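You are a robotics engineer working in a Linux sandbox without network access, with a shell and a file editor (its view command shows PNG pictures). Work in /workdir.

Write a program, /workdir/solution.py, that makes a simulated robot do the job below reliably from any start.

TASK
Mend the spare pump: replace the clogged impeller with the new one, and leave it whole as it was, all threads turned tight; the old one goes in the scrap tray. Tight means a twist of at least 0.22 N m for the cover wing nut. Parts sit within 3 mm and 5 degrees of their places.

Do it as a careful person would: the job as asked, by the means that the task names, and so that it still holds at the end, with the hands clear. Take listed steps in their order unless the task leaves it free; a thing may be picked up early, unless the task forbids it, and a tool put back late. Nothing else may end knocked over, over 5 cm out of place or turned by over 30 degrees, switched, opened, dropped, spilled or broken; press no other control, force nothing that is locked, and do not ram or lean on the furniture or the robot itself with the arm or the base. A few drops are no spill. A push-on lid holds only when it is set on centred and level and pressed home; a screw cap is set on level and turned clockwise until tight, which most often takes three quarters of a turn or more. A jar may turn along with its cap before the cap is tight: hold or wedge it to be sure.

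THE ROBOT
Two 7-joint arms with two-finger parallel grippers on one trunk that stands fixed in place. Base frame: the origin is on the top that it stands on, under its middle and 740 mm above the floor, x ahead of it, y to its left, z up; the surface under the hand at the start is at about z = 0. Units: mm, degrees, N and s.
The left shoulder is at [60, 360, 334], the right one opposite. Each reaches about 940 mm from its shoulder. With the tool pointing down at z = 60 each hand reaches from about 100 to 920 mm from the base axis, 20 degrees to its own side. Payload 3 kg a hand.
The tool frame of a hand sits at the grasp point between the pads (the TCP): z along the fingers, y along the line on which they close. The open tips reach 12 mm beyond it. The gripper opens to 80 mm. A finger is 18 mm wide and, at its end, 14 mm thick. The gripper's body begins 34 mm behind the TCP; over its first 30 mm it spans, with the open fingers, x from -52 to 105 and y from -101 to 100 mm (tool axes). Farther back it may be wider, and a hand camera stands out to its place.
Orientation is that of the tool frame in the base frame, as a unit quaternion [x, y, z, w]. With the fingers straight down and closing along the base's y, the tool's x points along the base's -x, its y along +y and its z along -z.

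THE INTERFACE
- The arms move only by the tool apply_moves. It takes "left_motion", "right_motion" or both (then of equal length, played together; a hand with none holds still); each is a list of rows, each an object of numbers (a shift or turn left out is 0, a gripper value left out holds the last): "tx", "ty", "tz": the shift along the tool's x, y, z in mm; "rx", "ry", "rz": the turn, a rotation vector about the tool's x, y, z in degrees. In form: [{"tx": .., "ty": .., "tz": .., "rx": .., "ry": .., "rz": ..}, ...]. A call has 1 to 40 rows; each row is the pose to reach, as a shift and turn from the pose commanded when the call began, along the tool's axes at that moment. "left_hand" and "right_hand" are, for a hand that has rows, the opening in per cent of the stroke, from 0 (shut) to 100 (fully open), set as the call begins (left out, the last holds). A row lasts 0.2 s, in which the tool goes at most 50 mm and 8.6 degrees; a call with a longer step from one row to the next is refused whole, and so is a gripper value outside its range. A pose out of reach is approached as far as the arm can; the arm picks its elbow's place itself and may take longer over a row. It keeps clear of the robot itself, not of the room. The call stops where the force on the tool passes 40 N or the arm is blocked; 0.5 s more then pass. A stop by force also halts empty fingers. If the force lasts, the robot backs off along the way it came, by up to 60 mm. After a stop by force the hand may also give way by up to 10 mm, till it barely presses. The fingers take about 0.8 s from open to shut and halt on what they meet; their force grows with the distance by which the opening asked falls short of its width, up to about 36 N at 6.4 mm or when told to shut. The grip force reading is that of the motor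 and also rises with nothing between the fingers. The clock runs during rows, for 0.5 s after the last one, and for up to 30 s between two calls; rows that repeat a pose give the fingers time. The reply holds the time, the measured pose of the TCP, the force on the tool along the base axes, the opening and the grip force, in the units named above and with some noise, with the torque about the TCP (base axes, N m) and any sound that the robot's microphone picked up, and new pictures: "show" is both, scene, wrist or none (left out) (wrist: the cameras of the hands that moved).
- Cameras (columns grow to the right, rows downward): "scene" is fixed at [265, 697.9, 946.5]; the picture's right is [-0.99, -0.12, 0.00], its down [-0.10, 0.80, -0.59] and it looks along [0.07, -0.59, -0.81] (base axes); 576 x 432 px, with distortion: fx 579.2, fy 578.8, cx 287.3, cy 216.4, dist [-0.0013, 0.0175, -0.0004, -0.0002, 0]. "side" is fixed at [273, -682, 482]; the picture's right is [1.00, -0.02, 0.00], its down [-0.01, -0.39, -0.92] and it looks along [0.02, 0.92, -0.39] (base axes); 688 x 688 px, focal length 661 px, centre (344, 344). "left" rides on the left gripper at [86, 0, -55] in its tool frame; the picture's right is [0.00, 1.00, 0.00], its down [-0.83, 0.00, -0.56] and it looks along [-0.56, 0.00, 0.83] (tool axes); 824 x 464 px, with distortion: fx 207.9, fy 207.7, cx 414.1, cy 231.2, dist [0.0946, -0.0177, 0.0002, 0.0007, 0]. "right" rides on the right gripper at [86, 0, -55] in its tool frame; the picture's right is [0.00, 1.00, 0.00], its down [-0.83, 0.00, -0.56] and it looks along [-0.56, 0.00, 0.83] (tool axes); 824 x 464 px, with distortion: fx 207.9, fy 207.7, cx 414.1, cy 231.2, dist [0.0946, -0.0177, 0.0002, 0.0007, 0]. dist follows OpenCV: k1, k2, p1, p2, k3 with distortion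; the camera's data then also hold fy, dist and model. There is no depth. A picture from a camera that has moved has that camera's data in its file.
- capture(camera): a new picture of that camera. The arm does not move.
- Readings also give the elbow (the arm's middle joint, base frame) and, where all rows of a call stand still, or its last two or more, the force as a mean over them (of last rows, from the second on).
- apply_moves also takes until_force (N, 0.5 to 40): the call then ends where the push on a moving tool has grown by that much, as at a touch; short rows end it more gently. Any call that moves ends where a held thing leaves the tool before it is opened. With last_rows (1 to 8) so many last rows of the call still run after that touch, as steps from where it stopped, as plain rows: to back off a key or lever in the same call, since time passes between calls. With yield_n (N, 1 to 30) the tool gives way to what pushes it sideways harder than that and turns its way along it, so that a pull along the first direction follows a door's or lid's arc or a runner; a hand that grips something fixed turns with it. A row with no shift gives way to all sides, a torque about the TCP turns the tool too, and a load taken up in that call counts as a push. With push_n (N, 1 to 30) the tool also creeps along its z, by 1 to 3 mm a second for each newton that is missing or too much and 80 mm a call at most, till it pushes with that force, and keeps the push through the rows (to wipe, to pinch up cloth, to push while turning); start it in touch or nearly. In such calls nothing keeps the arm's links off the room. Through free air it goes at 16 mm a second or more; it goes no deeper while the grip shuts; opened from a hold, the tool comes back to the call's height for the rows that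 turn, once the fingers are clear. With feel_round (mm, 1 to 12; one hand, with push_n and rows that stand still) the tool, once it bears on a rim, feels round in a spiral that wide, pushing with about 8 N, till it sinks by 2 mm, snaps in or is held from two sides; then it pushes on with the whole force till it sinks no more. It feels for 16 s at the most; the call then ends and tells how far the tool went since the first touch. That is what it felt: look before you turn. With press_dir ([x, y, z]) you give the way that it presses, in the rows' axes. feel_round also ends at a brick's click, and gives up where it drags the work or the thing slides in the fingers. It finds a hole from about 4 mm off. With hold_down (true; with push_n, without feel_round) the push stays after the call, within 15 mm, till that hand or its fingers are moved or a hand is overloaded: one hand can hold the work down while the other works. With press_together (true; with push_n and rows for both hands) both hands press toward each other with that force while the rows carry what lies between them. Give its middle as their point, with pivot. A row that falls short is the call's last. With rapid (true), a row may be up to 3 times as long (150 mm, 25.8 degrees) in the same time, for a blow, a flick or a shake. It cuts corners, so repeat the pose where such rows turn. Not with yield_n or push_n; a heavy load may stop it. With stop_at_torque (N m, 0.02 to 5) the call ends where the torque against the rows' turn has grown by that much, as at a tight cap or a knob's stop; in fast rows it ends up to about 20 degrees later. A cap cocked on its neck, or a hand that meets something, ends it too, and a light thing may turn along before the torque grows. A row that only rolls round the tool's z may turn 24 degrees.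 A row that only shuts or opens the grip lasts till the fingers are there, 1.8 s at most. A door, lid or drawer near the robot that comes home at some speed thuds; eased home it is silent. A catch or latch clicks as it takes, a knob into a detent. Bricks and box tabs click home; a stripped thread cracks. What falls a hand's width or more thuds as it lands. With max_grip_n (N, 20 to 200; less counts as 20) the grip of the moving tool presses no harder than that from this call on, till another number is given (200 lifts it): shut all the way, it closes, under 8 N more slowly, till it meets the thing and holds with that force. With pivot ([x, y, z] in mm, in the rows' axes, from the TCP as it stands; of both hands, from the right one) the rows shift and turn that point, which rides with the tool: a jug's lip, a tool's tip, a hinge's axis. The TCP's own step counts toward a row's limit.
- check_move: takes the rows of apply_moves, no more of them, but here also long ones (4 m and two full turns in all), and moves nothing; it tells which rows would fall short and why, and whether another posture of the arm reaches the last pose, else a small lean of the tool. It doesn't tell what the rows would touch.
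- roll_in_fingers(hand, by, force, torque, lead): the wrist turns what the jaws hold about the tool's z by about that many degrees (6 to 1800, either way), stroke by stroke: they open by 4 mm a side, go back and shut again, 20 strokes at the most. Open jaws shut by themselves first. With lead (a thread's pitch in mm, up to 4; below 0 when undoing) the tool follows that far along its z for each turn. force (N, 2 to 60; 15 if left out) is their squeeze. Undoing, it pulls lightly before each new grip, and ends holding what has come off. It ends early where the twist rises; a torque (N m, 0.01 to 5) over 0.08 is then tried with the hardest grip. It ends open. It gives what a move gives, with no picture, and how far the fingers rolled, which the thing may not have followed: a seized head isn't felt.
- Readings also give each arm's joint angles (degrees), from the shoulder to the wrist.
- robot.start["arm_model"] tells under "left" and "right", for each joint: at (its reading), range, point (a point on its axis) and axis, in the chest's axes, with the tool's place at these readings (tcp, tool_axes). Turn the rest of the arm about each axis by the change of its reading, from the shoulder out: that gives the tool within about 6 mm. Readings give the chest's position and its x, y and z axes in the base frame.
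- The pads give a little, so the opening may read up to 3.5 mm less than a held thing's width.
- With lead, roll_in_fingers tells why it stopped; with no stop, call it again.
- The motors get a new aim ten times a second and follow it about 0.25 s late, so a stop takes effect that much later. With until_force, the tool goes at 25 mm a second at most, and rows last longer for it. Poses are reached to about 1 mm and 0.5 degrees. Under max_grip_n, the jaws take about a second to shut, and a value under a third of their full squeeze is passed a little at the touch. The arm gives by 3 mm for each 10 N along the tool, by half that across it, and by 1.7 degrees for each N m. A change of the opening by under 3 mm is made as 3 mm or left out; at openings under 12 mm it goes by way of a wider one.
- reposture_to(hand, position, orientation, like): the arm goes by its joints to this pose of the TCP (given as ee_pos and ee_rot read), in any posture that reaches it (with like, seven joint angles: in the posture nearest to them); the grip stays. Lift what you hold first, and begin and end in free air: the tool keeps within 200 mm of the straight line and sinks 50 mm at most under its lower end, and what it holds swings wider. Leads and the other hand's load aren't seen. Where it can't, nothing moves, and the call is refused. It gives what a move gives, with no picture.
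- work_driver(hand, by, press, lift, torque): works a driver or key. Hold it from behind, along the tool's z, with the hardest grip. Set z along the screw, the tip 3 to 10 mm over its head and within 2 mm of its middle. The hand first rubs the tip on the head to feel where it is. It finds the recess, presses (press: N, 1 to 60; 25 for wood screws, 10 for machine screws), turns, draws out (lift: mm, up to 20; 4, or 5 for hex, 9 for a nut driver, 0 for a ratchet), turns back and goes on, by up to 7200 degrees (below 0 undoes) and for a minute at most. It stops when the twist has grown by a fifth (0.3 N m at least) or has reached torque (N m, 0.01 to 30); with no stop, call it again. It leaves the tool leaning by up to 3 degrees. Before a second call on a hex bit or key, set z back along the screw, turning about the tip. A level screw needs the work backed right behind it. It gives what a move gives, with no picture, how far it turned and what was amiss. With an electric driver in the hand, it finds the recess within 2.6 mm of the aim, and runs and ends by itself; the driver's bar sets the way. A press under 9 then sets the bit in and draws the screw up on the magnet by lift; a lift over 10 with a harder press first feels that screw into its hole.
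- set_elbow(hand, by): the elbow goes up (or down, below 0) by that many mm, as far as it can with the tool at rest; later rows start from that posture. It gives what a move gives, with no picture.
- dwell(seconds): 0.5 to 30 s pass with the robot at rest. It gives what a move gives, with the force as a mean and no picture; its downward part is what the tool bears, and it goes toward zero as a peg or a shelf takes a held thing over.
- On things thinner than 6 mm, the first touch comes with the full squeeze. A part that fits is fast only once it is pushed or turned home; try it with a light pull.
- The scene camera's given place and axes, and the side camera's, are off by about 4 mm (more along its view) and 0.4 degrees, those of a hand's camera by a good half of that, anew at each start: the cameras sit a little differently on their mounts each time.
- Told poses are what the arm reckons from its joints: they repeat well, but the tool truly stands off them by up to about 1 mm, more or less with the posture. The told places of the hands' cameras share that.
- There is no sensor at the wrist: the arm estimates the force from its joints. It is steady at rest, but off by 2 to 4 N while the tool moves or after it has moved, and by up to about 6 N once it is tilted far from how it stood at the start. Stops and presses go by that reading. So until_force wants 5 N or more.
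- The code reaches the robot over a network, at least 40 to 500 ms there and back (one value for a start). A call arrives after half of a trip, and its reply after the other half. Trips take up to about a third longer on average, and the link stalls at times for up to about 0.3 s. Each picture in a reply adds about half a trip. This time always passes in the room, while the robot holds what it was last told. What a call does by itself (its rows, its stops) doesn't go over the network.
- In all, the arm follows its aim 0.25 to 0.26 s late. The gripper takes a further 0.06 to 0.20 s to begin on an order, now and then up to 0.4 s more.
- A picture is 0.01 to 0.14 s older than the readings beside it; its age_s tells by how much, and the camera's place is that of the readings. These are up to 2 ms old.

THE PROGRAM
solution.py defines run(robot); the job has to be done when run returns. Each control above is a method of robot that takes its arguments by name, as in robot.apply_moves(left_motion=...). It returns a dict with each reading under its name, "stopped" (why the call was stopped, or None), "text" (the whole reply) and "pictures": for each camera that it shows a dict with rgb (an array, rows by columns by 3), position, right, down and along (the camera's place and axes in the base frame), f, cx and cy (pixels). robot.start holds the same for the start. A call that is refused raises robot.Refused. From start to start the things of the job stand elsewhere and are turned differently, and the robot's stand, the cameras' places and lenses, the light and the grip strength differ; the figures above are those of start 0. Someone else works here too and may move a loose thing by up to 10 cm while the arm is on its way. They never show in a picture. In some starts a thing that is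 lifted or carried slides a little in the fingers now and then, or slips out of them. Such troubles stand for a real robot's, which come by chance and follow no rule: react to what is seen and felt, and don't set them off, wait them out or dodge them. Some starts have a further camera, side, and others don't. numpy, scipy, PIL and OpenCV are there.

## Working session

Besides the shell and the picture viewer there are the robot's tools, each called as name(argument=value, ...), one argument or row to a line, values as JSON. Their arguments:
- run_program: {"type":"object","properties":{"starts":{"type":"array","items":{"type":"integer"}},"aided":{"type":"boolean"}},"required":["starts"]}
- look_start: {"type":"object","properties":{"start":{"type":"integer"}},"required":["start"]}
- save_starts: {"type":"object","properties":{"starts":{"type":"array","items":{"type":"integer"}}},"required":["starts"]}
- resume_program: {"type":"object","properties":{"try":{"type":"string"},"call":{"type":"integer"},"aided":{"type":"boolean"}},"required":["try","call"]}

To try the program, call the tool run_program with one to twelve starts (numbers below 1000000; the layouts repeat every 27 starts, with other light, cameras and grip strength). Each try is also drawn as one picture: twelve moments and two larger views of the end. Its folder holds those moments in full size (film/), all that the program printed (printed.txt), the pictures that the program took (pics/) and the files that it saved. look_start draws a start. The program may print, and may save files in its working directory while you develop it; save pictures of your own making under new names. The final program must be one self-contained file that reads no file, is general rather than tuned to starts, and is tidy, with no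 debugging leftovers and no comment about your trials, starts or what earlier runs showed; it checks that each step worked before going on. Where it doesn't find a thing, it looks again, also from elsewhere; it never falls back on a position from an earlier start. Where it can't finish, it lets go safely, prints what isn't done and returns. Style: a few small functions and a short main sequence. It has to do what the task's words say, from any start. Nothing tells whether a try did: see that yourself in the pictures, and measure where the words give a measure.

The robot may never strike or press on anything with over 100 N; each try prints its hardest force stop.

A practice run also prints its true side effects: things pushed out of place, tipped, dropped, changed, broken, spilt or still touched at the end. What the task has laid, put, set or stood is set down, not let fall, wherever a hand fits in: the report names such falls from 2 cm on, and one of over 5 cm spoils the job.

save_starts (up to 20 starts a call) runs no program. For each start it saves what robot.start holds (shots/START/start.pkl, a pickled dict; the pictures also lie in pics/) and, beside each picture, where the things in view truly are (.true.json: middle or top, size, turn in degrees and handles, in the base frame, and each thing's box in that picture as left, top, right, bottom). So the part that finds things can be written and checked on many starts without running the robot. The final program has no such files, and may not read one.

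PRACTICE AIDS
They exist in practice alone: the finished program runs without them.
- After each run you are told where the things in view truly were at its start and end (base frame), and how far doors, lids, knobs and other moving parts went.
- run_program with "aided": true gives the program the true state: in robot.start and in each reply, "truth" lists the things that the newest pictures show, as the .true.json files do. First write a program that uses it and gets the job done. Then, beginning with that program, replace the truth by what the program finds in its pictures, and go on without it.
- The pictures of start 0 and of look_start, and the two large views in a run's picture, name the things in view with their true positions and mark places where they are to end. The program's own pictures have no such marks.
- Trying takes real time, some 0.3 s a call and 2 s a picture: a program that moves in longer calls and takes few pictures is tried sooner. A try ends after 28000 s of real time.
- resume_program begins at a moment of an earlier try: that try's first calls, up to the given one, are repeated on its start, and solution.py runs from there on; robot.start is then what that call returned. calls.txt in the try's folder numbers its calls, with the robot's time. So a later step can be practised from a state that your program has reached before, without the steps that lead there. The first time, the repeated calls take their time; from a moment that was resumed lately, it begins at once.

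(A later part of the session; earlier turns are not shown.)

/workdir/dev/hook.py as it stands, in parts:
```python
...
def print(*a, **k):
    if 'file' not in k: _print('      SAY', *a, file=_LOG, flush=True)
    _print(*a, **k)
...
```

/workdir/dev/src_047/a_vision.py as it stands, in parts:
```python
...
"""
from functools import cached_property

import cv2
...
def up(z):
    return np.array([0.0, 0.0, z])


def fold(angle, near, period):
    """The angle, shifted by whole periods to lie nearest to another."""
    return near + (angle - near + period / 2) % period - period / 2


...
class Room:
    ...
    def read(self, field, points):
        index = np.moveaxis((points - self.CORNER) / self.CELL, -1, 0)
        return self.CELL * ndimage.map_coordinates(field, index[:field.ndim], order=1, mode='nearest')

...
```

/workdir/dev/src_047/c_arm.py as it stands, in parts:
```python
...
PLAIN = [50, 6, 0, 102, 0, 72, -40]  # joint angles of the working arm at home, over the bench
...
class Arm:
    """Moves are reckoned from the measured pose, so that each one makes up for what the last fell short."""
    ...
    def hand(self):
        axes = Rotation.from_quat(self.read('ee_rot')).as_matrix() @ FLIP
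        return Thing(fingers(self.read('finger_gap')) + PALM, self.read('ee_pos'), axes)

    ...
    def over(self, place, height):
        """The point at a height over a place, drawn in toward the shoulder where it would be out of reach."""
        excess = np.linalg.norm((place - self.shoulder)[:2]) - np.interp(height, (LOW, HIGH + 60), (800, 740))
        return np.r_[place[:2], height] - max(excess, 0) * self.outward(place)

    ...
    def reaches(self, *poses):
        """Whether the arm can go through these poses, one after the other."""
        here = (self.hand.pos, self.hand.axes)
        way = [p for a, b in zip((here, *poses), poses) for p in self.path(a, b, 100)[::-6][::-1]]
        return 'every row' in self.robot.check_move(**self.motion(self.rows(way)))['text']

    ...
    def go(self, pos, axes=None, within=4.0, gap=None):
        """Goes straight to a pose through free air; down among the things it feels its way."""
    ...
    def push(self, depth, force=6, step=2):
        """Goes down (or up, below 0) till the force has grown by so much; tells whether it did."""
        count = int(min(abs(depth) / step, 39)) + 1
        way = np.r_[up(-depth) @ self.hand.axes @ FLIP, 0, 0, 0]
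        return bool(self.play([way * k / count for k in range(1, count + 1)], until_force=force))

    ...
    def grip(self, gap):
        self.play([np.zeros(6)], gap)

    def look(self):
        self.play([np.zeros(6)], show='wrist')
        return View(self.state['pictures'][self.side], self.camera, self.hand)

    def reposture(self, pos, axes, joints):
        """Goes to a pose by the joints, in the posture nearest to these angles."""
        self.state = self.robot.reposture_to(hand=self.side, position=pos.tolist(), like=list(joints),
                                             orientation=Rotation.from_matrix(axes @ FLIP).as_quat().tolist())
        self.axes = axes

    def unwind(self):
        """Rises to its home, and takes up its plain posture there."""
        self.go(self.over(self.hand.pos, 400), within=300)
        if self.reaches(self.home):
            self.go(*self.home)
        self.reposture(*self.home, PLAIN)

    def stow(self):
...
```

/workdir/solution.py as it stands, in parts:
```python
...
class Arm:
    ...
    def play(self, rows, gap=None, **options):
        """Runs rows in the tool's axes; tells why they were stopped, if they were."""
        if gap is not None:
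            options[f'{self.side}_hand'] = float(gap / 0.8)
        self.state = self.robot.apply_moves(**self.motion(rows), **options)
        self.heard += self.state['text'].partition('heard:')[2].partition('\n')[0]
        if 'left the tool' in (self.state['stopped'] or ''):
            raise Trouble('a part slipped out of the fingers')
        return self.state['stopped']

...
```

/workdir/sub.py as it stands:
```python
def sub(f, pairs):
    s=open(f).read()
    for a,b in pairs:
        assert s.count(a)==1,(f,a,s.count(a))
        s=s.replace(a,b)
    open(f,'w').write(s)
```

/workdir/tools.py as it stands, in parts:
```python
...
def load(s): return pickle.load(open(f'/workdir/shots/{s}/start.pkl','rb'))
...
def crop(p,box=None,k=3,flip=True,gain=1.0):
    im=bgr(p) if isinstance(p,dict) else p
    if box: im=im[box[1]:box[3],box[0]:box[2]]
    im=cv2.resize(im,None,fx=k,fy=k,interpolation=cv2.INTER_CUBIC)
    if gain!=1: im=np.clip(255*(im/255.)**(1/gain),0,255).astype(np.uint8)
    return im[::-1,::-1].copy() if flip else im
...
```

```bash
cd /workdir && cp dev/solution_047.py solution.py && python3 - <<'E'
import json,numpy as np
from PIL import Image, ImageDraw
ns=[299,312,317,322,325,328,332,338,345,349,353,356]
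W=Image.new('RGB',(4*320,3*300))
for k,n in enumerate(ns):
    im=Image.open(f'runs/047_start247/pics/{n:03d}_right.png').crop((254,100,574,400))
    j=json.load(open(f'runs/047_start247/pics/{n:03d}_right.json'))
    ImageDraw.Draw(im).text((3,3),f"{n} {j['position']}",fill='yellow')
    W.paste(im,(k%4*320,k//4*300))
W.save('/tmp/m247.png')
E
awk '$1>=284 && $1<=346' runs/047_start247/calls.txt | paste -sd' ' | sed 's/apply_moves//g; s/ s / /g'
```

```text
284 471.2  285 472.0  286 472.2 check_move 287 473.8  288 474.5  289 475.0 check_move 290 480.7  291 481.5  292 482.6  293 483.5  294 485.3  295 486.1  296 487.1  297 488.8  298 490.2  299 491.6  300 492.9  301 493.7  302 495.6  303 501.1  304 502.1  305 502.8  306 503.8  307 504.6  308 505.5 check_move 309 506.5  310 509.8  311 510.6  312 511.0 check_move 313 512.3  314 518.5  315 519.2  316 520.3  317 522.1  318 522.8  319 523.9  320 525.0  321 526.6  322 529.8  323 531.7  324 532.5  325 534.4  326 535.3  327 537.7  328 538.6  329 539.4  330 540.2  331 542.2  332 542.2 check_move 333 544.0  334 545.7 reposture_to 335 547.6  336 554.1  337 554.9  338 556.7  339 560.4  340 561.3  341 562.6  342 563.4  343 563.6 check_move 344 565.0  345 568.1  346 569.2 
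```

View /tmp/m247.png

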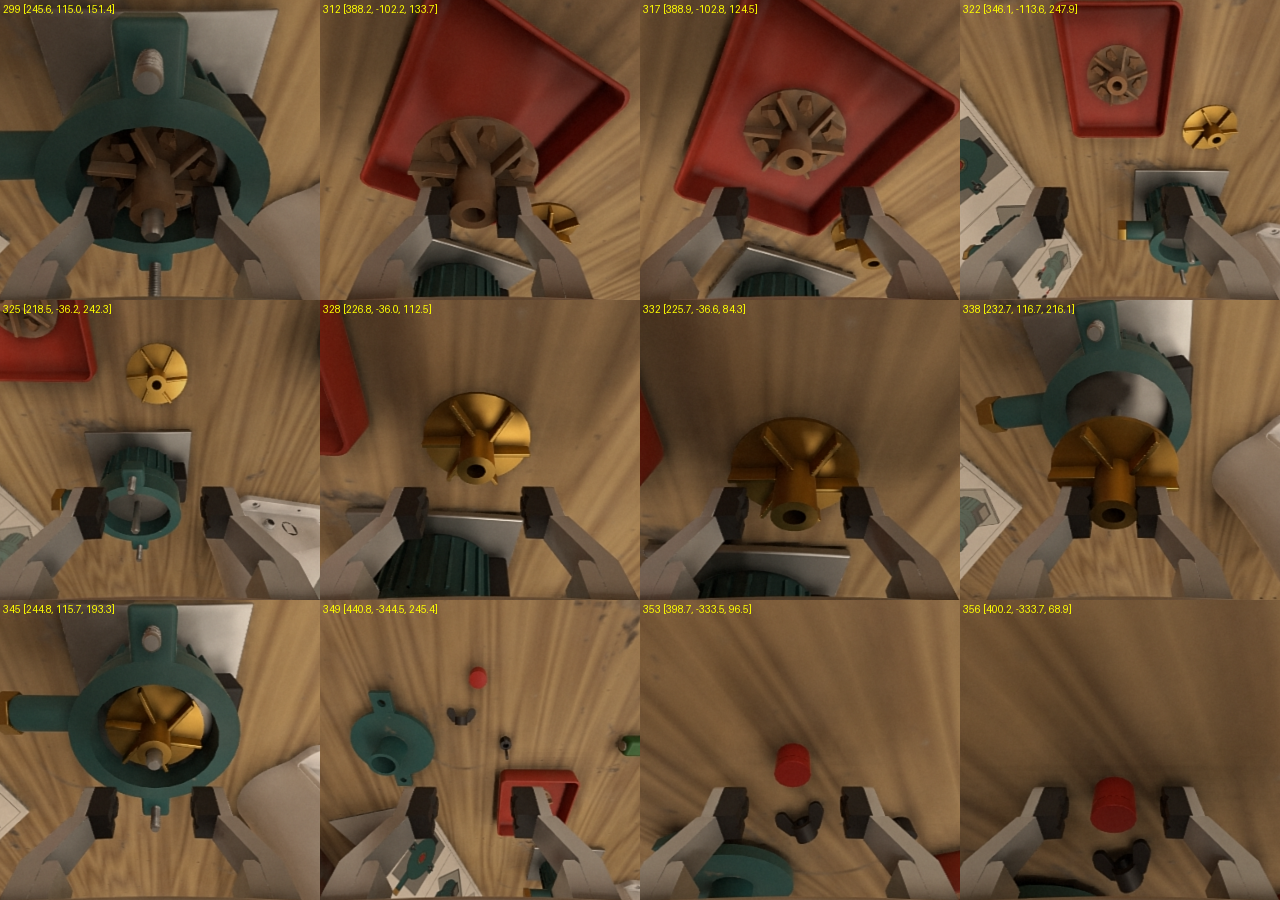

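```bash
cd /workdir && cat src/a_vision.py src/b_parts.py src/c_arm.py > solution.py && cat >> solution.py <<'E'

def run(robot):
    def tell(tag):
        t = robot.check_move(right_motion=[{'tx': 0.0}])['truth']
        print(tag, [{k: v for k, v in p.items() if k in ('centre', 'foot_top_z', 'tilt')} for p in t if 'cap' in p['name']])
    arm = Arm(robot, 'right')
    print([l for l in robot.start['text'].split('\n') if not l.startswith(('left', 'chest'))])
    arm.go(arm.hand.pos + up(25))
    arm.look(); tell('before')
    arm.go(np.r_[245, 200, 140.], gap=40)
    arm.go(np.r_[245, 200, 110.5], within=0.8)
    arm.grip(0)
    print('gap', arm.read('finger_gap'), arm.read('force'))
    print('stopped', arm.push(-8, 5, 1), arm.hand.pos, arm.read('force'), repr(arm.heard))
    arm.grip(40); arm.look(); tell('after')
E
```

```text
(no output)
```

resume_program(
  try="047_start247",
  call=339,
  aided=true,
)

```text
start 247: the program ran to its end; ended at 570 s after 10 calls; force stops 0; side effects: none; picture: runs/049_start247/film.png
truly, at the start (base frame, mm): new impeller middle [218.0, 48.0, 15.0], turned -136.0 degrees; pump cover middle [245.0, 200.0, 106.0], turned -90.0 degrees; shaft cap middle [245.0, 200.0, 105.0], turned -90.0 degrees; cover wing nut middle [245.0, 268.0, 105.0], turned -90.0 degrees; cover wing nut middle [245.0, 132.0, 105.0], turned -90.0 degrees; scrap top [345.0, -30.0, 4.0], turned -90.0 degrees; pump leaflet middle [577.0, 207.0, 133.0], turned -75.0 degrees
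truly, at the end (base frame, mm): new impeller middle [245.0, 200.0, 81.0], turned -150.0 degrees; pump cover middle [560.0, -160.0, 26.0], turned -90.0 degrees; shaft cap middle [245.0, 200.0, 106.0], turned -90.0 degrees; cover wing nut middle [463.0, -206.0, 7.0], turned 178.0 degrees; cover wing nut middle [400.0, -160.0, 11.0], turned -83.0 degrees; scrap top [345.0, -30.0, 4.0], turned -90.0 degrees; spare pump body middle [258.0, 200.0, 53.0], turned -90.0 degrees; scrap tray middle [345.0, -30.0, 14.0], turned -90.0 degrees; pump leaflet middle [577.0, 207.0, 133.0], turned -75.0 degrees; penlight middle [190.0, -160.0, 11.0], turned 1.0 degrees; grease tub middle [30.0, -120.0, 35.0], turned -86.0 degrees
['time_s: 560.4', 'right_ee_pos: [245.8, 201.2, 125.8]', 'right_ee_rot: [0.707, -0.707, -0.001, 0.001]', 'right_force: [-1.8, -1.6, 2.9]', 'right_moment: [0.19, -0.15, 0.06]', 'right_finger_gap: 0.0', 'right_gripper_force: 18.5', 'right_joint angles: [61.5, 24.6, 10.3, 118.4, -6.9, 37.6, -13.6]', 'right_elbow: [145.1, -172.0, 587.0]', "right joints allow a turn about the tool's z of: [160.0, -230.0]", 'heard: snap', "stopped in row 15 (right hand): the force on the tool changed by as much as was asked; the commanded pose now lies on the row's line, as far along as the tool got"]
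before [{'centre': [245.0, 200.0, 106.0], 'tilt': 0, 'foot_top_z': [98.0, 114.0]}]
gap 20.4 [ 0.6 -1.4  0.7]
stopped True [245.5 200.1 110.4] [-0.7 -0.7  0.7] ''
after [{'centre': [245.0, 200.0, 106.0], 'tilt': 0, 'foot_top_z': [98.0, 114.0]}]
```

```bash
cd /workdir && cp dev/solution_047.py solution.py && python3 - <<'E'
import json,glob
from PIL import Image, ImageDraw
W=Image.new('RGB',(4*320,2*300))
for r,(s,side) in enumerate(((241,'left'),(249,'right'))):
    fs=sorted(glob.glob(f'runs/047_start{s}/pics/*_{side}.png'))
    print(s,[f[-13:-9].strip('/_') for f in fs[-32:]])
    pick=[fs[-27],fs[-26],fs[-22],fs[-21]]
    for k,f in enumerate(pick):
        im=Image.open(f).crop((254,100,574,400))
        ImageDraw.Draw(im).text((3,3),f"{s} {f[-14:]}",fill='yellow')
        W.paste(im,(k*320,r*300))
W.save('/tmp/m241.png')
E
```

```text
241 ['315', '321', '328', '332', '336', '339', '348', '358', '363', '368', '371', '374', '380', '390', '394', '397', '400', '410', '424', '438', '443', '446', '449', '458', '471', '484', '489', '494', '497', '531', '536', '540']
249 ['312', '319', '324', '329', '332', '335', '342', '349', '356', '360', '364', '367', '373', '379', '383', '387', '391', '399', '410', '424', '428', '431', '435', '444', '454', '467', '472', '478', '481', '508', '514', '517']
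```

View /tmp/m241.png

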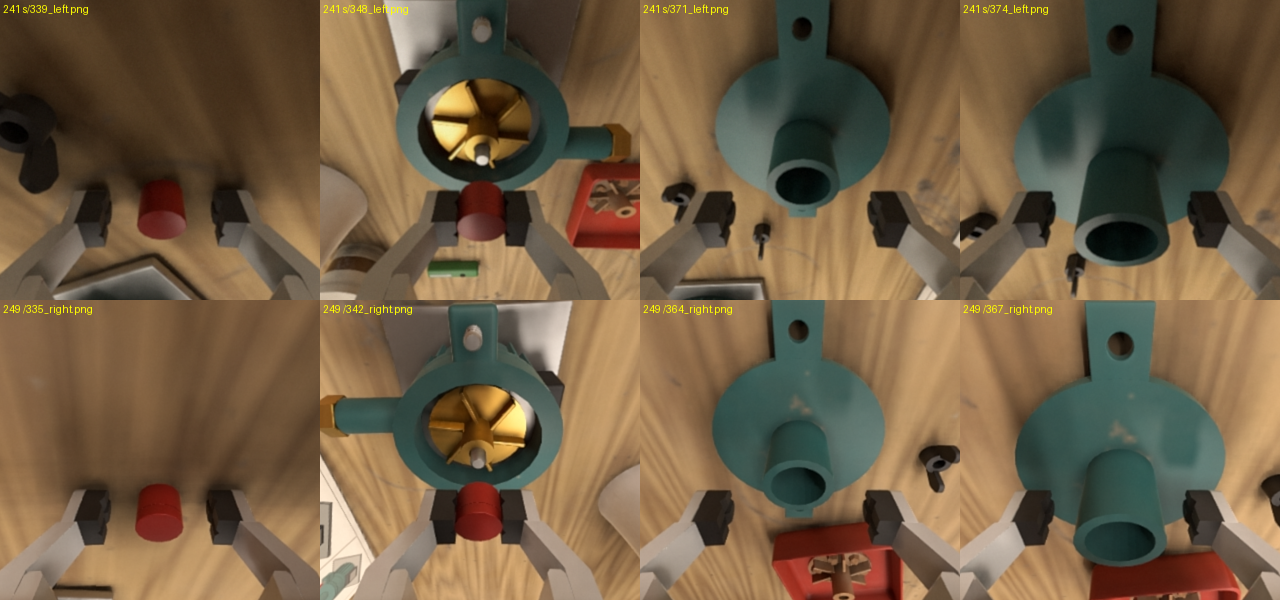

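```bash
cd /workdir && python3 - <<'E'
from PIL import Image, ImageDraw
W=Image.new('RGB',(4*320,300))
for k,f in enumerate(['241/pics/363_left','241/pics/380_left','249/pics/356_right','249/pics/373_right']):
    im=Image.open(f'runs/047_start{f}.png').crop((254,100,574,400))
    ImageDraw.Draw(im).text((3,3),f,fill='yellow')
    W.paste(im,(k*320,0))
W.save('/tmp/m241b.png')
E
for s in 247 249 250; do echo == $s; cat runs/047_start$s/printed.txt; done
```

```text
== 247
Trouble: a part slipped out of the fingers
Trouble: a part slipped out of the fingers
Trouble: the right arm can't get at the place
== 249
Trouble: a part slipped out of the fingers
Trouble: the shaft cap lies the other way round
== 250
Trouble: a part slipped out of the fingers
Trouble: the shaft cap is not where it was
Trouble: the right arm can't reach [195. 268. 314.]
```

View /tmp/m241b.png

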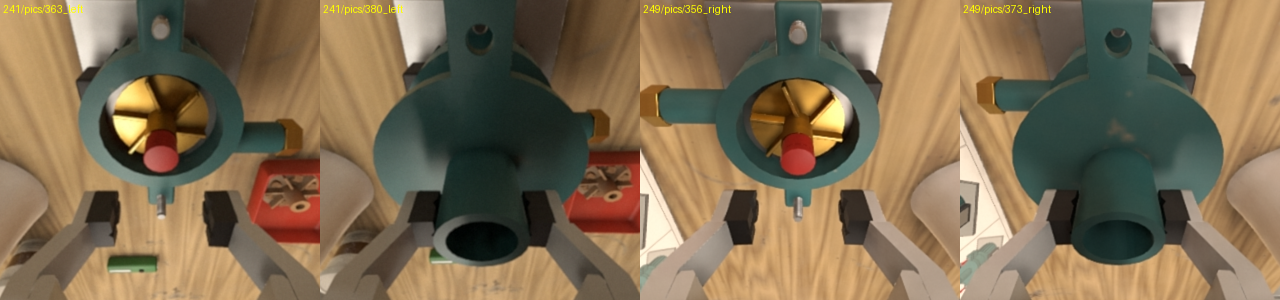

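```bash
cd /workdir && cmp solution.py dev/solution_047.py
```

```text
(no output)
```

run_program(
  starts=[252,253,254,255,256,257,258,259,260,261,262,263],
)

```text
start 252: the program ran to its end; ended at 920 s after 510 calls; force stops 0; side effects: none; picture: runs/050_start252/film.png
truly, at the start (base frame, mm): new impeller middle [114.0, -15.0, 15.0], turned 76.0 degrees; pump cover middle [245.0, 150.0, 106.0], turned -90.0 degrees; shaft cap middle [245.0, 150.0, 105.0], turned -90.0 degrees; cover wing nut middle [245.0, 218.0, 105.0], turned -90.0 degrees; cover wing nut middle [245.0, 82.0, 105.0], turned -90.0 degrees; scrap top [382.0, -68.0, 4.0], turned -70.0 degrees; pump leaflet middle [518.0, 257.0, 133.0], turned -87.0 degrees; scrap tray middle [382.0, -68.0, 14.0], turned -70.0 degrees
truly, at the end (base frame, mm): new impeller middle [245.0, 150.0, 81.0], turned -90.0 degrees; pump cover middle [245.0, 149.0, 106.0], turned -90.0 degrees; shaft cap middle [245.0, 150.0, 105.0], turned -59.0 degrees; cover wing nut middle [245.0, 218.0, 105.0], turned 130.0 degrees; cover wing nut middle [245.0, 82.0, 105.0], turned -44.0 degrees; clogged impeller middle [383.0, -68.0, 19.0], turned -90.0 degrees; scrap top [382.0, -68.0, 4.0], turned -70.0 degrees; spare pump body middle [258.0, 150.0, 53.0], turned -90.0 degrees; scrap tray middle [382.0, -68.0, 14.0], turned -70.0 degrees; pump leaflet middle [518.0, 257.0, 133.0], turned -87.0 degrees; penlight middle [190.0, -210.0, 11.0], turned 1.0 degrees; grease tub middle [30.0, -170.0, 35.0], turned -86.0 degrees

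start 253: the program ran to its end; ended at 953 s after 494 calls; force stops 0; side effects: none; picture: runs/050_start253/film.png
truly, at the start (base frame, mm): new impeller middle [149.0, -61.0, 15.0], turned -67.0 degrees; pump cover middle [245.0, 150.0, 106.0], turned -90.0 degrees; shaft cap middle [245.0, 150.0, 105.0], turned -90.0 degrees; cover wing nut middle [245.0, 218.0, 105.0], turned -90.0 degrees; cover wing nut middle [245.0, 82.0, 105.0], turned -90.0 degrees; scrap top [354.0, -107.0, 4.0], turned -118.0 degrees; pump leaflet middle [557.0, 259.0, 133.0], turned -95.0 degrees; scrap tray middle [354.0, -107.0, 14.0], turned -118.0 degrees
truly, at the end (base frame, mm): new impeller middle [245.0, 149.0, 81.0], turned -151.0 degrees; pump cover middle [245.0, 150.0, 106.0], turned -90.0 degrees; shaft cap middle [245.0, 150.0, 105.0], turned -89.0 degrees; cover wing nut middle [245.0, 218.0, 105.0], turned -65.0 degrees; cover wing nut middle [245.0, 82.0, 105.0], turned -57.0 degrees; clogged impeller middle [354.0, -106.0, 19.0], turned -90.0 degrees; scrap top [355.0, -106.0, 4.0], turned -118.0 degrees; spare pump body middle [258.0, 150.0, 53.0], turned -90.0 degrees; scrap tray middle [355.0, -106.0, 14.0], turned -118.0 degrees; penlight middle [190.0, -210.0, 11.0], turned 1.0 degrees; pump leaflet middle [557.0, 259.0, 133.0], turned -95.0 degrees; grease tub middle [30.0, -170.0, 35.0], turned -86.0 degrees

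start 254: the program ran to its end; ended at 933 s after 517 calls; force stops 0; side effects: none; picture: runs/050_start254/film.png
truly, at the start (base frame, mm): new impeller middle [213.0, -11.0, 15.0], turned 138.0 degrees; pump cover middle [245.0, 150.0, 106.0], turned -90.0 degrees; cover wing nut middle [245.0, 218.0, 105.0], turned -90.0 degrees; cover wing nut middle [245.0, 82.0, 105.0], turned -90.0 degrees; scrap top [393.0, -92.0, 4.0], turned -83.0 degrees; pump leaflet middle [591.0, 73.0, 133.0], turned -88.0 degrees
truly, at the end (base frame, mm): new impeller middle [245.0, 150.0, 81.0], turned 149.0 degrees; pump cover middle [245.0, 150.0, 106.0], turned -90.0 degrees; shaft cap middle [245.0, 150.0, 105.0], turned -37.0 degrees; cover wing nut middle [245.0, 218.0, 105.0], turned 128.0 degrees; cover wing nut middle [245.0, 82.0, 105.0], turned -49.0 degrees; clogged impeller middle [394.0, -92.0, 19.0], turned -150.0 degrees; scrap top [393.0, -92.0, 4.0], turned -83.0 degrees; spare pump body middle [258.0, 150.0, 53.0], turned -90.0 degrees; scrap tray middle [393.0, -92.0, 14.0], turned -83.0 degrees; pump leaflet middle [591.0, 73.0, 133.0], turned -88.0 degrees; penlight middle [190.0, -210.0, 11.0], turned 1.0 degrees; grease tub middle [30.0, -170.0, 35.0], turned -86.0 degrees
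Trouble: the fingers don't get round the shaft cap
Trouble: the shaft cap has slid in the fingers

start 255: the program ran to its end; ended at 853 s after 506 calls; force stops 0; side effects: none; picture: runs/050_start255/film.png
truly, at the start (base frame, mm): new impeller middle [86.0, 186.0, 15.0], turned 5.0 degrees; pump cover middle [245.0, 200.0, 106.0], turned -90.0 degrees; shaft cap middle [245.0, 200.0, 105.0], turned -90.0 degrees; cover wing nut middle [245.0, 268.0, 105.0], turned -90.0 degrees; cover wing nut middle [245.0, 132.0, 105.0], turned -90.0 degrees; scrap top [263.0, 6.0, 4.0], turned -66.0 degrees; pump leaflet middle [576.0, 268.0, 133.0], turned -86.0 degrees; scrap tray middle [263.0, 6.0, 14.0], turned -66.0 degrees; spare pump body middle [258.0, 200.0, 53.0], turned -90.0 degrees
truly, at the end (base frame, mm): new impeller middle [245.0, 200.0, 81.0], turned -29.0 degrees; pump cover middle [245.0, 200.0, 106.0], turned -90.0 degrees; shaft cap middle [245.0, 200.0, 105.0], turned -78.0 degrees; cover wing nut middle [245.0, 268.0, 105.0], turned 141.0 degrees; cover wing nut middle [245.0, 132.0, 105.0], turned -54.0 degrees; clogged impeller middle [263.0, 7.0, 19.0], turned -90.0 degrees; scrap top [263.0, 6.0, 4.0], turned -66.0 degrees; spare pump body middle [258.0, 200.0, 53.0], turned -90.0 degrees; scrap tray middle [263.0, 6.0, 14.0], turned -66.0 degrees; pump leaflet middle [576.0, 268.0, 133.0], turned -86.0 degrees; penlight middle [190.0, -160.0, 11.0], turned 1.0 degrees; grease tub middle [30.0, -120.0, 35.0], turned -86.0 degrees

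start 256: the program ran to its end; ended at 950 s after 519 calls; force stops 0; side effects: none; picture: runs/050_start256/film.png
truly, at the start (base frame, mm): new impeller middle [98.0, 98.0, 15.0], turned 10.0 degrees; pump cover middle [295.0, 200.0, 106.0], turned -90.0 degrees; shaft cap middle [295.0, 200.0, 105.0], turned -90.0 degrees; cover wing nut middle [295.0, 268.0, 105.0], turned -90.0 degrees; cover wing nut middle [295.0, 132.0, 105.0], turned -90.0 degrees; scrap top [332.0, 1.0, 4.0], turned -109.0 degrees; pump leaflet middle [609.0, 200.0, 133.0], turned -89.0 degrees; scrap tray middle [332.0, 1.0, 14.0], turned -109.0 degrees; spare pump body middle [308.0, 200.0, 53.0], turned -90.0 degrees
truly, at the end (base frame, mm): new impeller middle [295.0, 200.0, 81.0], turned -90.0 degrees; pump cover middle [294.0, 199.0, 106.0], turned -90.0 degrees; shaft cap middle [294.0, 199.0, 105.0], turned -83.0 degrees; cover wing nut middle [294.0, 267.0, 105.0], turned -46.0 degrees; cover wing nut middle [294.0, 131.0, 105.0], turned -47.0 degrees; clogged impeller middle [333.0, 1.0, 19.0], turned -90.0 degrees; scrap top [332.0, 1.0, 4.0], turned -109.0 degrees; spare pump body middle [308.0, 199.0, 53.0], turned -90.0 degrees; scrap tray middle [332.0, 1.0, 14.0], turned -109.0 degrees; pump leaflet middle [609.0, 200.0, 133.0], turned -89.0 degrees; penlight middle [240.0, -160.0, 11.0], turned 1.0 degrees; grease tub middle [80.0, -120.0, 35.0], turned -86.0 degrees

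start 257: the program ran to its end; ended at 569 s after 338 calls; force stops 0; side effects: sp new is still touched; picture: runs/050_start257/film.png
truly, at the start (base frame, mm): new impeller middle [144.0, -96.0, 15.0], turned 146.0 degrees; pump cover middle [195.0, 150.0, 106.0], turned -90.0 degrees; shaft cap middle [195.0, 150.0, 105.0], turned -90.0 degrees; cover wing nut middle [195.0, 218.0, 105.0], turned -90.0 degrees; cover wing nut middle [195.0, 82.0, 105.0], turned -90.0 degrees; scrap top [278.0, -72.0, 4.0], turned -98.0 degrees; pump leaflet middle [521.0, 201.0, 133.0], turned -99.0 degrees; scrap tray middle [278.0, -72.0, 14.0], turned -98.0 degrees
truly, at the end (base frame, mm): new impeller middle [440.0, 90.0, 385.0], turned 143.0 degrees; pump cover middle [562.0, -280.0, 26.0], turned -150.0 degrees; shaft cap middle [400.0, -139.0, 8.0], turned -90.0 degrees; cover wing nut middle [421.0, -199.0, 11.0], turned 90.0 degrees; cover wing nut middle [501.0, -199.0, 11.0], turned -88.0 degrees; clogged impeller middle [279.0, -71.0, 19.0], turned -105.0 degrees; scrap top [278.0, -72.0, 4.0], turned -98.0 degrees; pump leaflet middle [521.0, 201.0, 133.0], turned -99.0 degrees; spare pump body middle [208.0, 150.0, 53.0], turned -90.0 degrees
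Trouble: it found no way there; nothing moved
Trouble: it found no way there; nothing moved
Trouble: it found no way there; nothing moved
Trouble: it found no way there; nothing moved
Trouble: it found no way there; nothing moved
Trouble: it found no way there; nothing moved
Trouble: it found no way there; nothing moved
Trouble: it found no way there; nothing moved
Trouble: it found no way there; nothing moved
Trouble: it found no way there; nothing moved
Trouble: it found no way there; nothing moved
Trouble: it found no way there; nothing moved
Trouble: it found no way there; nothing moved
Trouble: it found no way there; nothing moved
Trouble: it found no way there; nothing moved
Trouble: it found no way there; nothing moved
Not done: mount new impeller
Not done: press on shaft cap
Not done: mount cover
Not done: screw on wing nut
Not done: screw on wing nut
Not done: tighten wing nut
Not done: tighten wing nut

start 258: the program ran to its end; ended at 906 s after 512 calls; force stops 0; side effects: none; picture: runs/050_start258/film.png
truly, at the start (base frame, mm): new impeller middle [116.0, 108.0, 15.0], turned 43.0 degrees; pump cover middle [295.0, 200.0, 106.0], turned -90.0 degrees; shaft cap middle [295.0, 200.0, 105.0], turned -90.0 degrees; cover wing nut middle [295.0, 268.0, 105.0], turned -90.0 degrees; cover wing nut middle [295.0, 132.0, 105.0], turned -90.0 degrees; scrap top [421.0, -31.0, 4.0], turned -98.0 degrees; pump leaflet middle [614.0, 195.0, 133.0], turned -93.0 degrees; scrap tray middle [421.0, -31.0, 14.0], turned -98.0 degrees
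truly, at the end (base frame, mm): new impeller middle [295.0, 200.0, 81.0], turned -89.0 degrees; pump cover middle [295.0, 200.0, 106.0], turned -90.0 degrees; shaft cap middle [295.0, 200.0, 105.0], turned -114.0 degrees; cover wing nut middle [295.0, 268.0, 105.0], turned 112.0 degrees; cover wing nut middle [295.0, 132.0, 105.0], turned -52.0 degrees; clogged impeller middle [422.0, -30.0, 19.0], turned -135.0 degrees; scrap top [421.0, -31.0, 4.0], turned -98.0 degrees; spare pump body middle [309.0, 200.0, 53.0], turned -90.0 degrees; scrap tray middle [421.0, -31.0, 14.0], turned -98.0 degrees; pump leaflet middle [614.0, 195.0, 133.0], turned -93.0 degrees; penlight middle [240.0, -160.0, 11.0], turned 1.0 degrees; grease tub middle [80.0, -120.0, 35.0], turned -86.0 degrees

start 259: the program ran to its end; ended at 926 s after 489 calls; force stops 0; side effects: none; picture: runs/050_start259/film.png
truly, at the start (base frame, mm): new impeller middle [99.0, -2.0, 15.0], turned -4.0 degrees; pump cover middle [295.0, 200.0, 106.0], turned -90.0 degrees; shaft cap middle [295.0, 200.0, 105.0], turned -90.0 degrees; cover wing nut middle [295.0, 268.0, 105.0], turned -90.0 degrees; cover wing nut middle [295.0, 132.0, 105.0], turned -90.0 degrees; scrap top [410.0, -9.0, 4.0], turned -41.0 degrees; pump leaflet middle [667.0, 191.0, 133.0], turned -85.0 degrees; scrap tray middle [410.0, -9.0, 14.0], turned -41.0 degrees
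truly, at the end (base frame, mm): new impeller middle [295.0, 200.0, 81.0], turned 150.0 degrees; pump cover middle [295.0, 200.0, 106.0], turned -90.0 degrees; shaft cap middle [295.0, 200.0, 105.0], turned -89.0 degrees; cover wing nut middle [295.0, 268.0, 105.0], turned 138.0 degrees; cover wing nut middle [295.0, 132.0, 105.0], turned -45.0 degrees; clogged impeller middle [411.0, -9.0, 19.0], turned -90.0 degrees; scrap top [410.0, -9.0, 4.0], turned -41.0 degrees; spare pump body middle [308.0, 200.0, 53.0], turned -90.0 degrees; scrap tray middle [410.0, -9.0, 14.0], turned -41.0 degrees; penlight middle [240.0, -160.0, 11.0], turned 1.0 degrees; grease tub middle [80.0, -120.0, 35.0], turned -86.0 degrees; pump leaflet middle [667.0, 191.0, 133.0], turned -85.0 degrees

start 260: the program ran to its end; ended at 1124 s after 532 calls; force stops 0; side effects: none; picture: runs/050_start260/film.png
truly, at the start (base frame, mm): new impeller middle [141.0, -20.0, 15.0], turned 98.0 degrees; pump cover middle [295.0, 150.0, 106.0], turned -90.0 degrees; shaft cap middle [295.0, 150.0, 105.0], turned -90.0 degrees; cover wing nut middle [295.0, 218.0, 105.0], turned -90.0 degrees; cover wing nut middle [295.0, 82.0, 105.0], turned -90.0 degrees; scrap top [353.0, -82.0, 4.0], turned -86.0 degrees; pump leaflet middle [658.0, 193.0, 133.0], turned -94.0 degrees
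truly, at the end (base frame, mm): new impeller middle [295.0, 149.0, 81.0], turned 90.0 degrees; pump cover middle [295.0, 148.0, 106.0], turned -90.0 degrees; shaft cap middle [295.0, 149.0, 105.0], turned -77.0 degrees; cover wing nut middle [295.0, 217.0, 105.0], turned -47.0 degrees; cover wing nut middle [295.0, 81.0, 105.0], turned -45.0 degrees; clogged impeller middle [355.0, -82.0, 19.0], turned -106.0 degrees; scrap top [354.0, -82.0, 4.0], turned -86.0 degrees; spare pump body middle [308.0, 149.0, 53.0], turned -90.0 degrees; scrap tray middle [354.0, -82.0, 14.0], turned -86.0 degrees; penlight middle [240.0, -210.0, 11.0], turned 1.0 degrees; grease tub middle [80.0, -170.0, 35.0], turned -86.0 degrees; pump leaflet middle [658.0, 193.0, 133.0], turned -94.0 degrees

start 261: the program ran to its end; ended at 983 s after 496 calls; force stops 0; side effects: none; picture: runs/050_start261/film.png
truly, at the start (base frame, mm): new impeller middle [85.0, 133.0, 15.0], turned 31.0 degrees; pump cover middle [245.0, 150.0, 106.0], turned -90.0 degrees; shaft cap middle [245.0, 150.0, 105.0], turned -90.0 degrees; cover wing nut middle [245.0, 218.0, 105.0], turned -90.0 degrees; cover wing nut middle [245.0, 82.0, 105.0], turned -90.0 degrees; scrap top [347.0, -90.0, 4.0], turned -84.0 degrees; pump leaflet middle [544.0, 104.0, 133.0], turned -92.0 degrees; scrap tray middle [347.0, -90.0, 14.0], turned -84.0 degrees
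truly, at the end (base frame, mm): new impeller middle [244.0, 150.0, 81.0], turned 90.0 degrees; pump cover middle [245.0, 149.0, 106.0], turned -90.0 degrees; shaft cap middle [245.0, 149.0, 105.0], turned -97.0 degrees; cover wing nut middle [245.0, 217.0, 105.0], turned -47.0 degrees; cover wing nut middle [244.0, 81.0, 105.0], turned -46.0 degrees; clogged impeller middle [349.0, -91.0, 19.0], turned -135.0 degrees; scrap top [347.0, -90.0, 4.0], turned -84.0 degrees; spare pump body middle [258.0, 149.0, 53.0], turned -90.0 degrees; scrap tray middle [347.0, -90.0, 14.0], turned -84.0 degrees; pump leaflet middle [544.0, 104.0, 133.0], turned -92.0 degrees; penlight middle [190.0, -210.0, 11.0], turned 1.0 degrees; grease tub middle [30.0, -170.0, 35.0], turned -86.0 degrees

start 262: the program ran to its end; ended at 880 s after 491 calls; force stops 0; side effects: none; picture: runs/050_start262/film.png
truly, at the start (base frame, mm): new impeller middle [134.0, 89.0, 15.0], turned -1.0 degrees; pump cover middle [295.0, 200.0, 106.0], turned -90.0 degrees; shaft cap middle [295.0, 200.0, 105.0], turned -90.0 degrees; cover wing nut middle [295.0, 268.0, 105.0], turned -90.0 degrees; cover wing nut middle [295.0, 132.0, 105.0], turned -90.0 degrees; scrap top [267.0, -25.0, 4.0], turned -72.0 degrees; pump leaflet middle [538.0, 298.0, 133.0], turned -85.0 degrees; spare pump body middle [308.0, 200.0, 53.0], turned -90.0 degrees; scrap tray middle [267.0, -25.0, 14.0], turned -72.0 degrees
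truly, at the end (base frame, mm): new impeller middle [294.0, 199.0, 81.0], turned -90.0 degrees; pump cover middle [295.0, 199.0, 106.0], turned -90.0 degrees; shaft cap middle [295.0, 199.0, 105.0], turned -59.0 degrees; cover wing nut middle [295.0, 267.0, 105.0], turned 132.0 degrees; cover wing nut middle [294.0, 131.0, 105.0], turned -44.0 degrees; clogged impeller middle [268.0, -25.0, 19.0], turned -88.0 degrees; scrap top [267.0, -25.0, 4.0], turned -72.0 degrees; spare pump body middle [308.0, 199.0, 53.0], turned -90.0 degrees; scrap tray middle [267.0, -25.0, 14.0], turned -72.0 degrees; pump leaflet middle [538.0, 298.0, 133.0], turned -85.0 degrees; penlight middle [240.0, -160.0, 11.0], turned 1.0 degrees; grease tub middle [80.0, -120.0, 35.0], turned -86.0 degrees

start 263: the program ran to its end; ended at 1087 s after 518 calls; force stops 0; side effects: none; picture: runs/050_start263/film.png
truly, at the start (base frame, mm): new impeller middle [283.0, 391.0, 15.0], turned 68.0 degrees; pump cover middle [295.0, 200.0, 106.0], turned -90.0 degrees; shaft cap middle [295.0, 200.0, 105.0], turned -90.0 degrees; cover wing nut middle [295.0, 268.0, 105.0], turned -90.0 degrees; cover wing nut middle [295.0, 132.0, 105.0], turned -90.0 degrees; scrap top [263.0, -27.0, 4.0], turned -76.0 degrees; pump leaflet middle [588.0, 293.0, 133.0], turned -86.0 degrees; spare pump body middle [308.0, 200.0, 53.0], turned -90.0 degrees; scrap tray middle [263.0, -27.0, 14.0], turned -76.0 degrees
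truly, at the end (base frame, mm): new impeller middle [295.0, 200.0, 81.0], turned 90.0 degrees; pump cover middle [295.0, 201.0, 106.0], turned -90.0 degrees; shaft cap middle [295.0, 200.0, 105.0], turned -133.0 degrees; cover wing nut middle [295.0, 268.0, 105.0], turned -54.0 degrees; cover wing nut middle [295.0, 132.0, 105.0], turned -44.0 degrees; clogged impeller middle [264.0, -27.0, 19.0], turned -105.0 degrees; scrap top [263.0, -27.0, 4.0], turned -76.0 degrees; spare pump body middle [308.0, 200.0, 53.0], turned -90.0 degrees; scrap tray middle [263.0, -27.0, 14.0], turned -76.0 degrees; pump leaflet middle [588.0, 293.0, 133.0], turned -86.0 degrees; penlight middle [240.0, -160.0, 11.0], turned 1.0 degrees; grease tub middle [80.0, -120.0, 35.0], turned -86.0 degrees
Trouble: a part slipped out of the fingers
```

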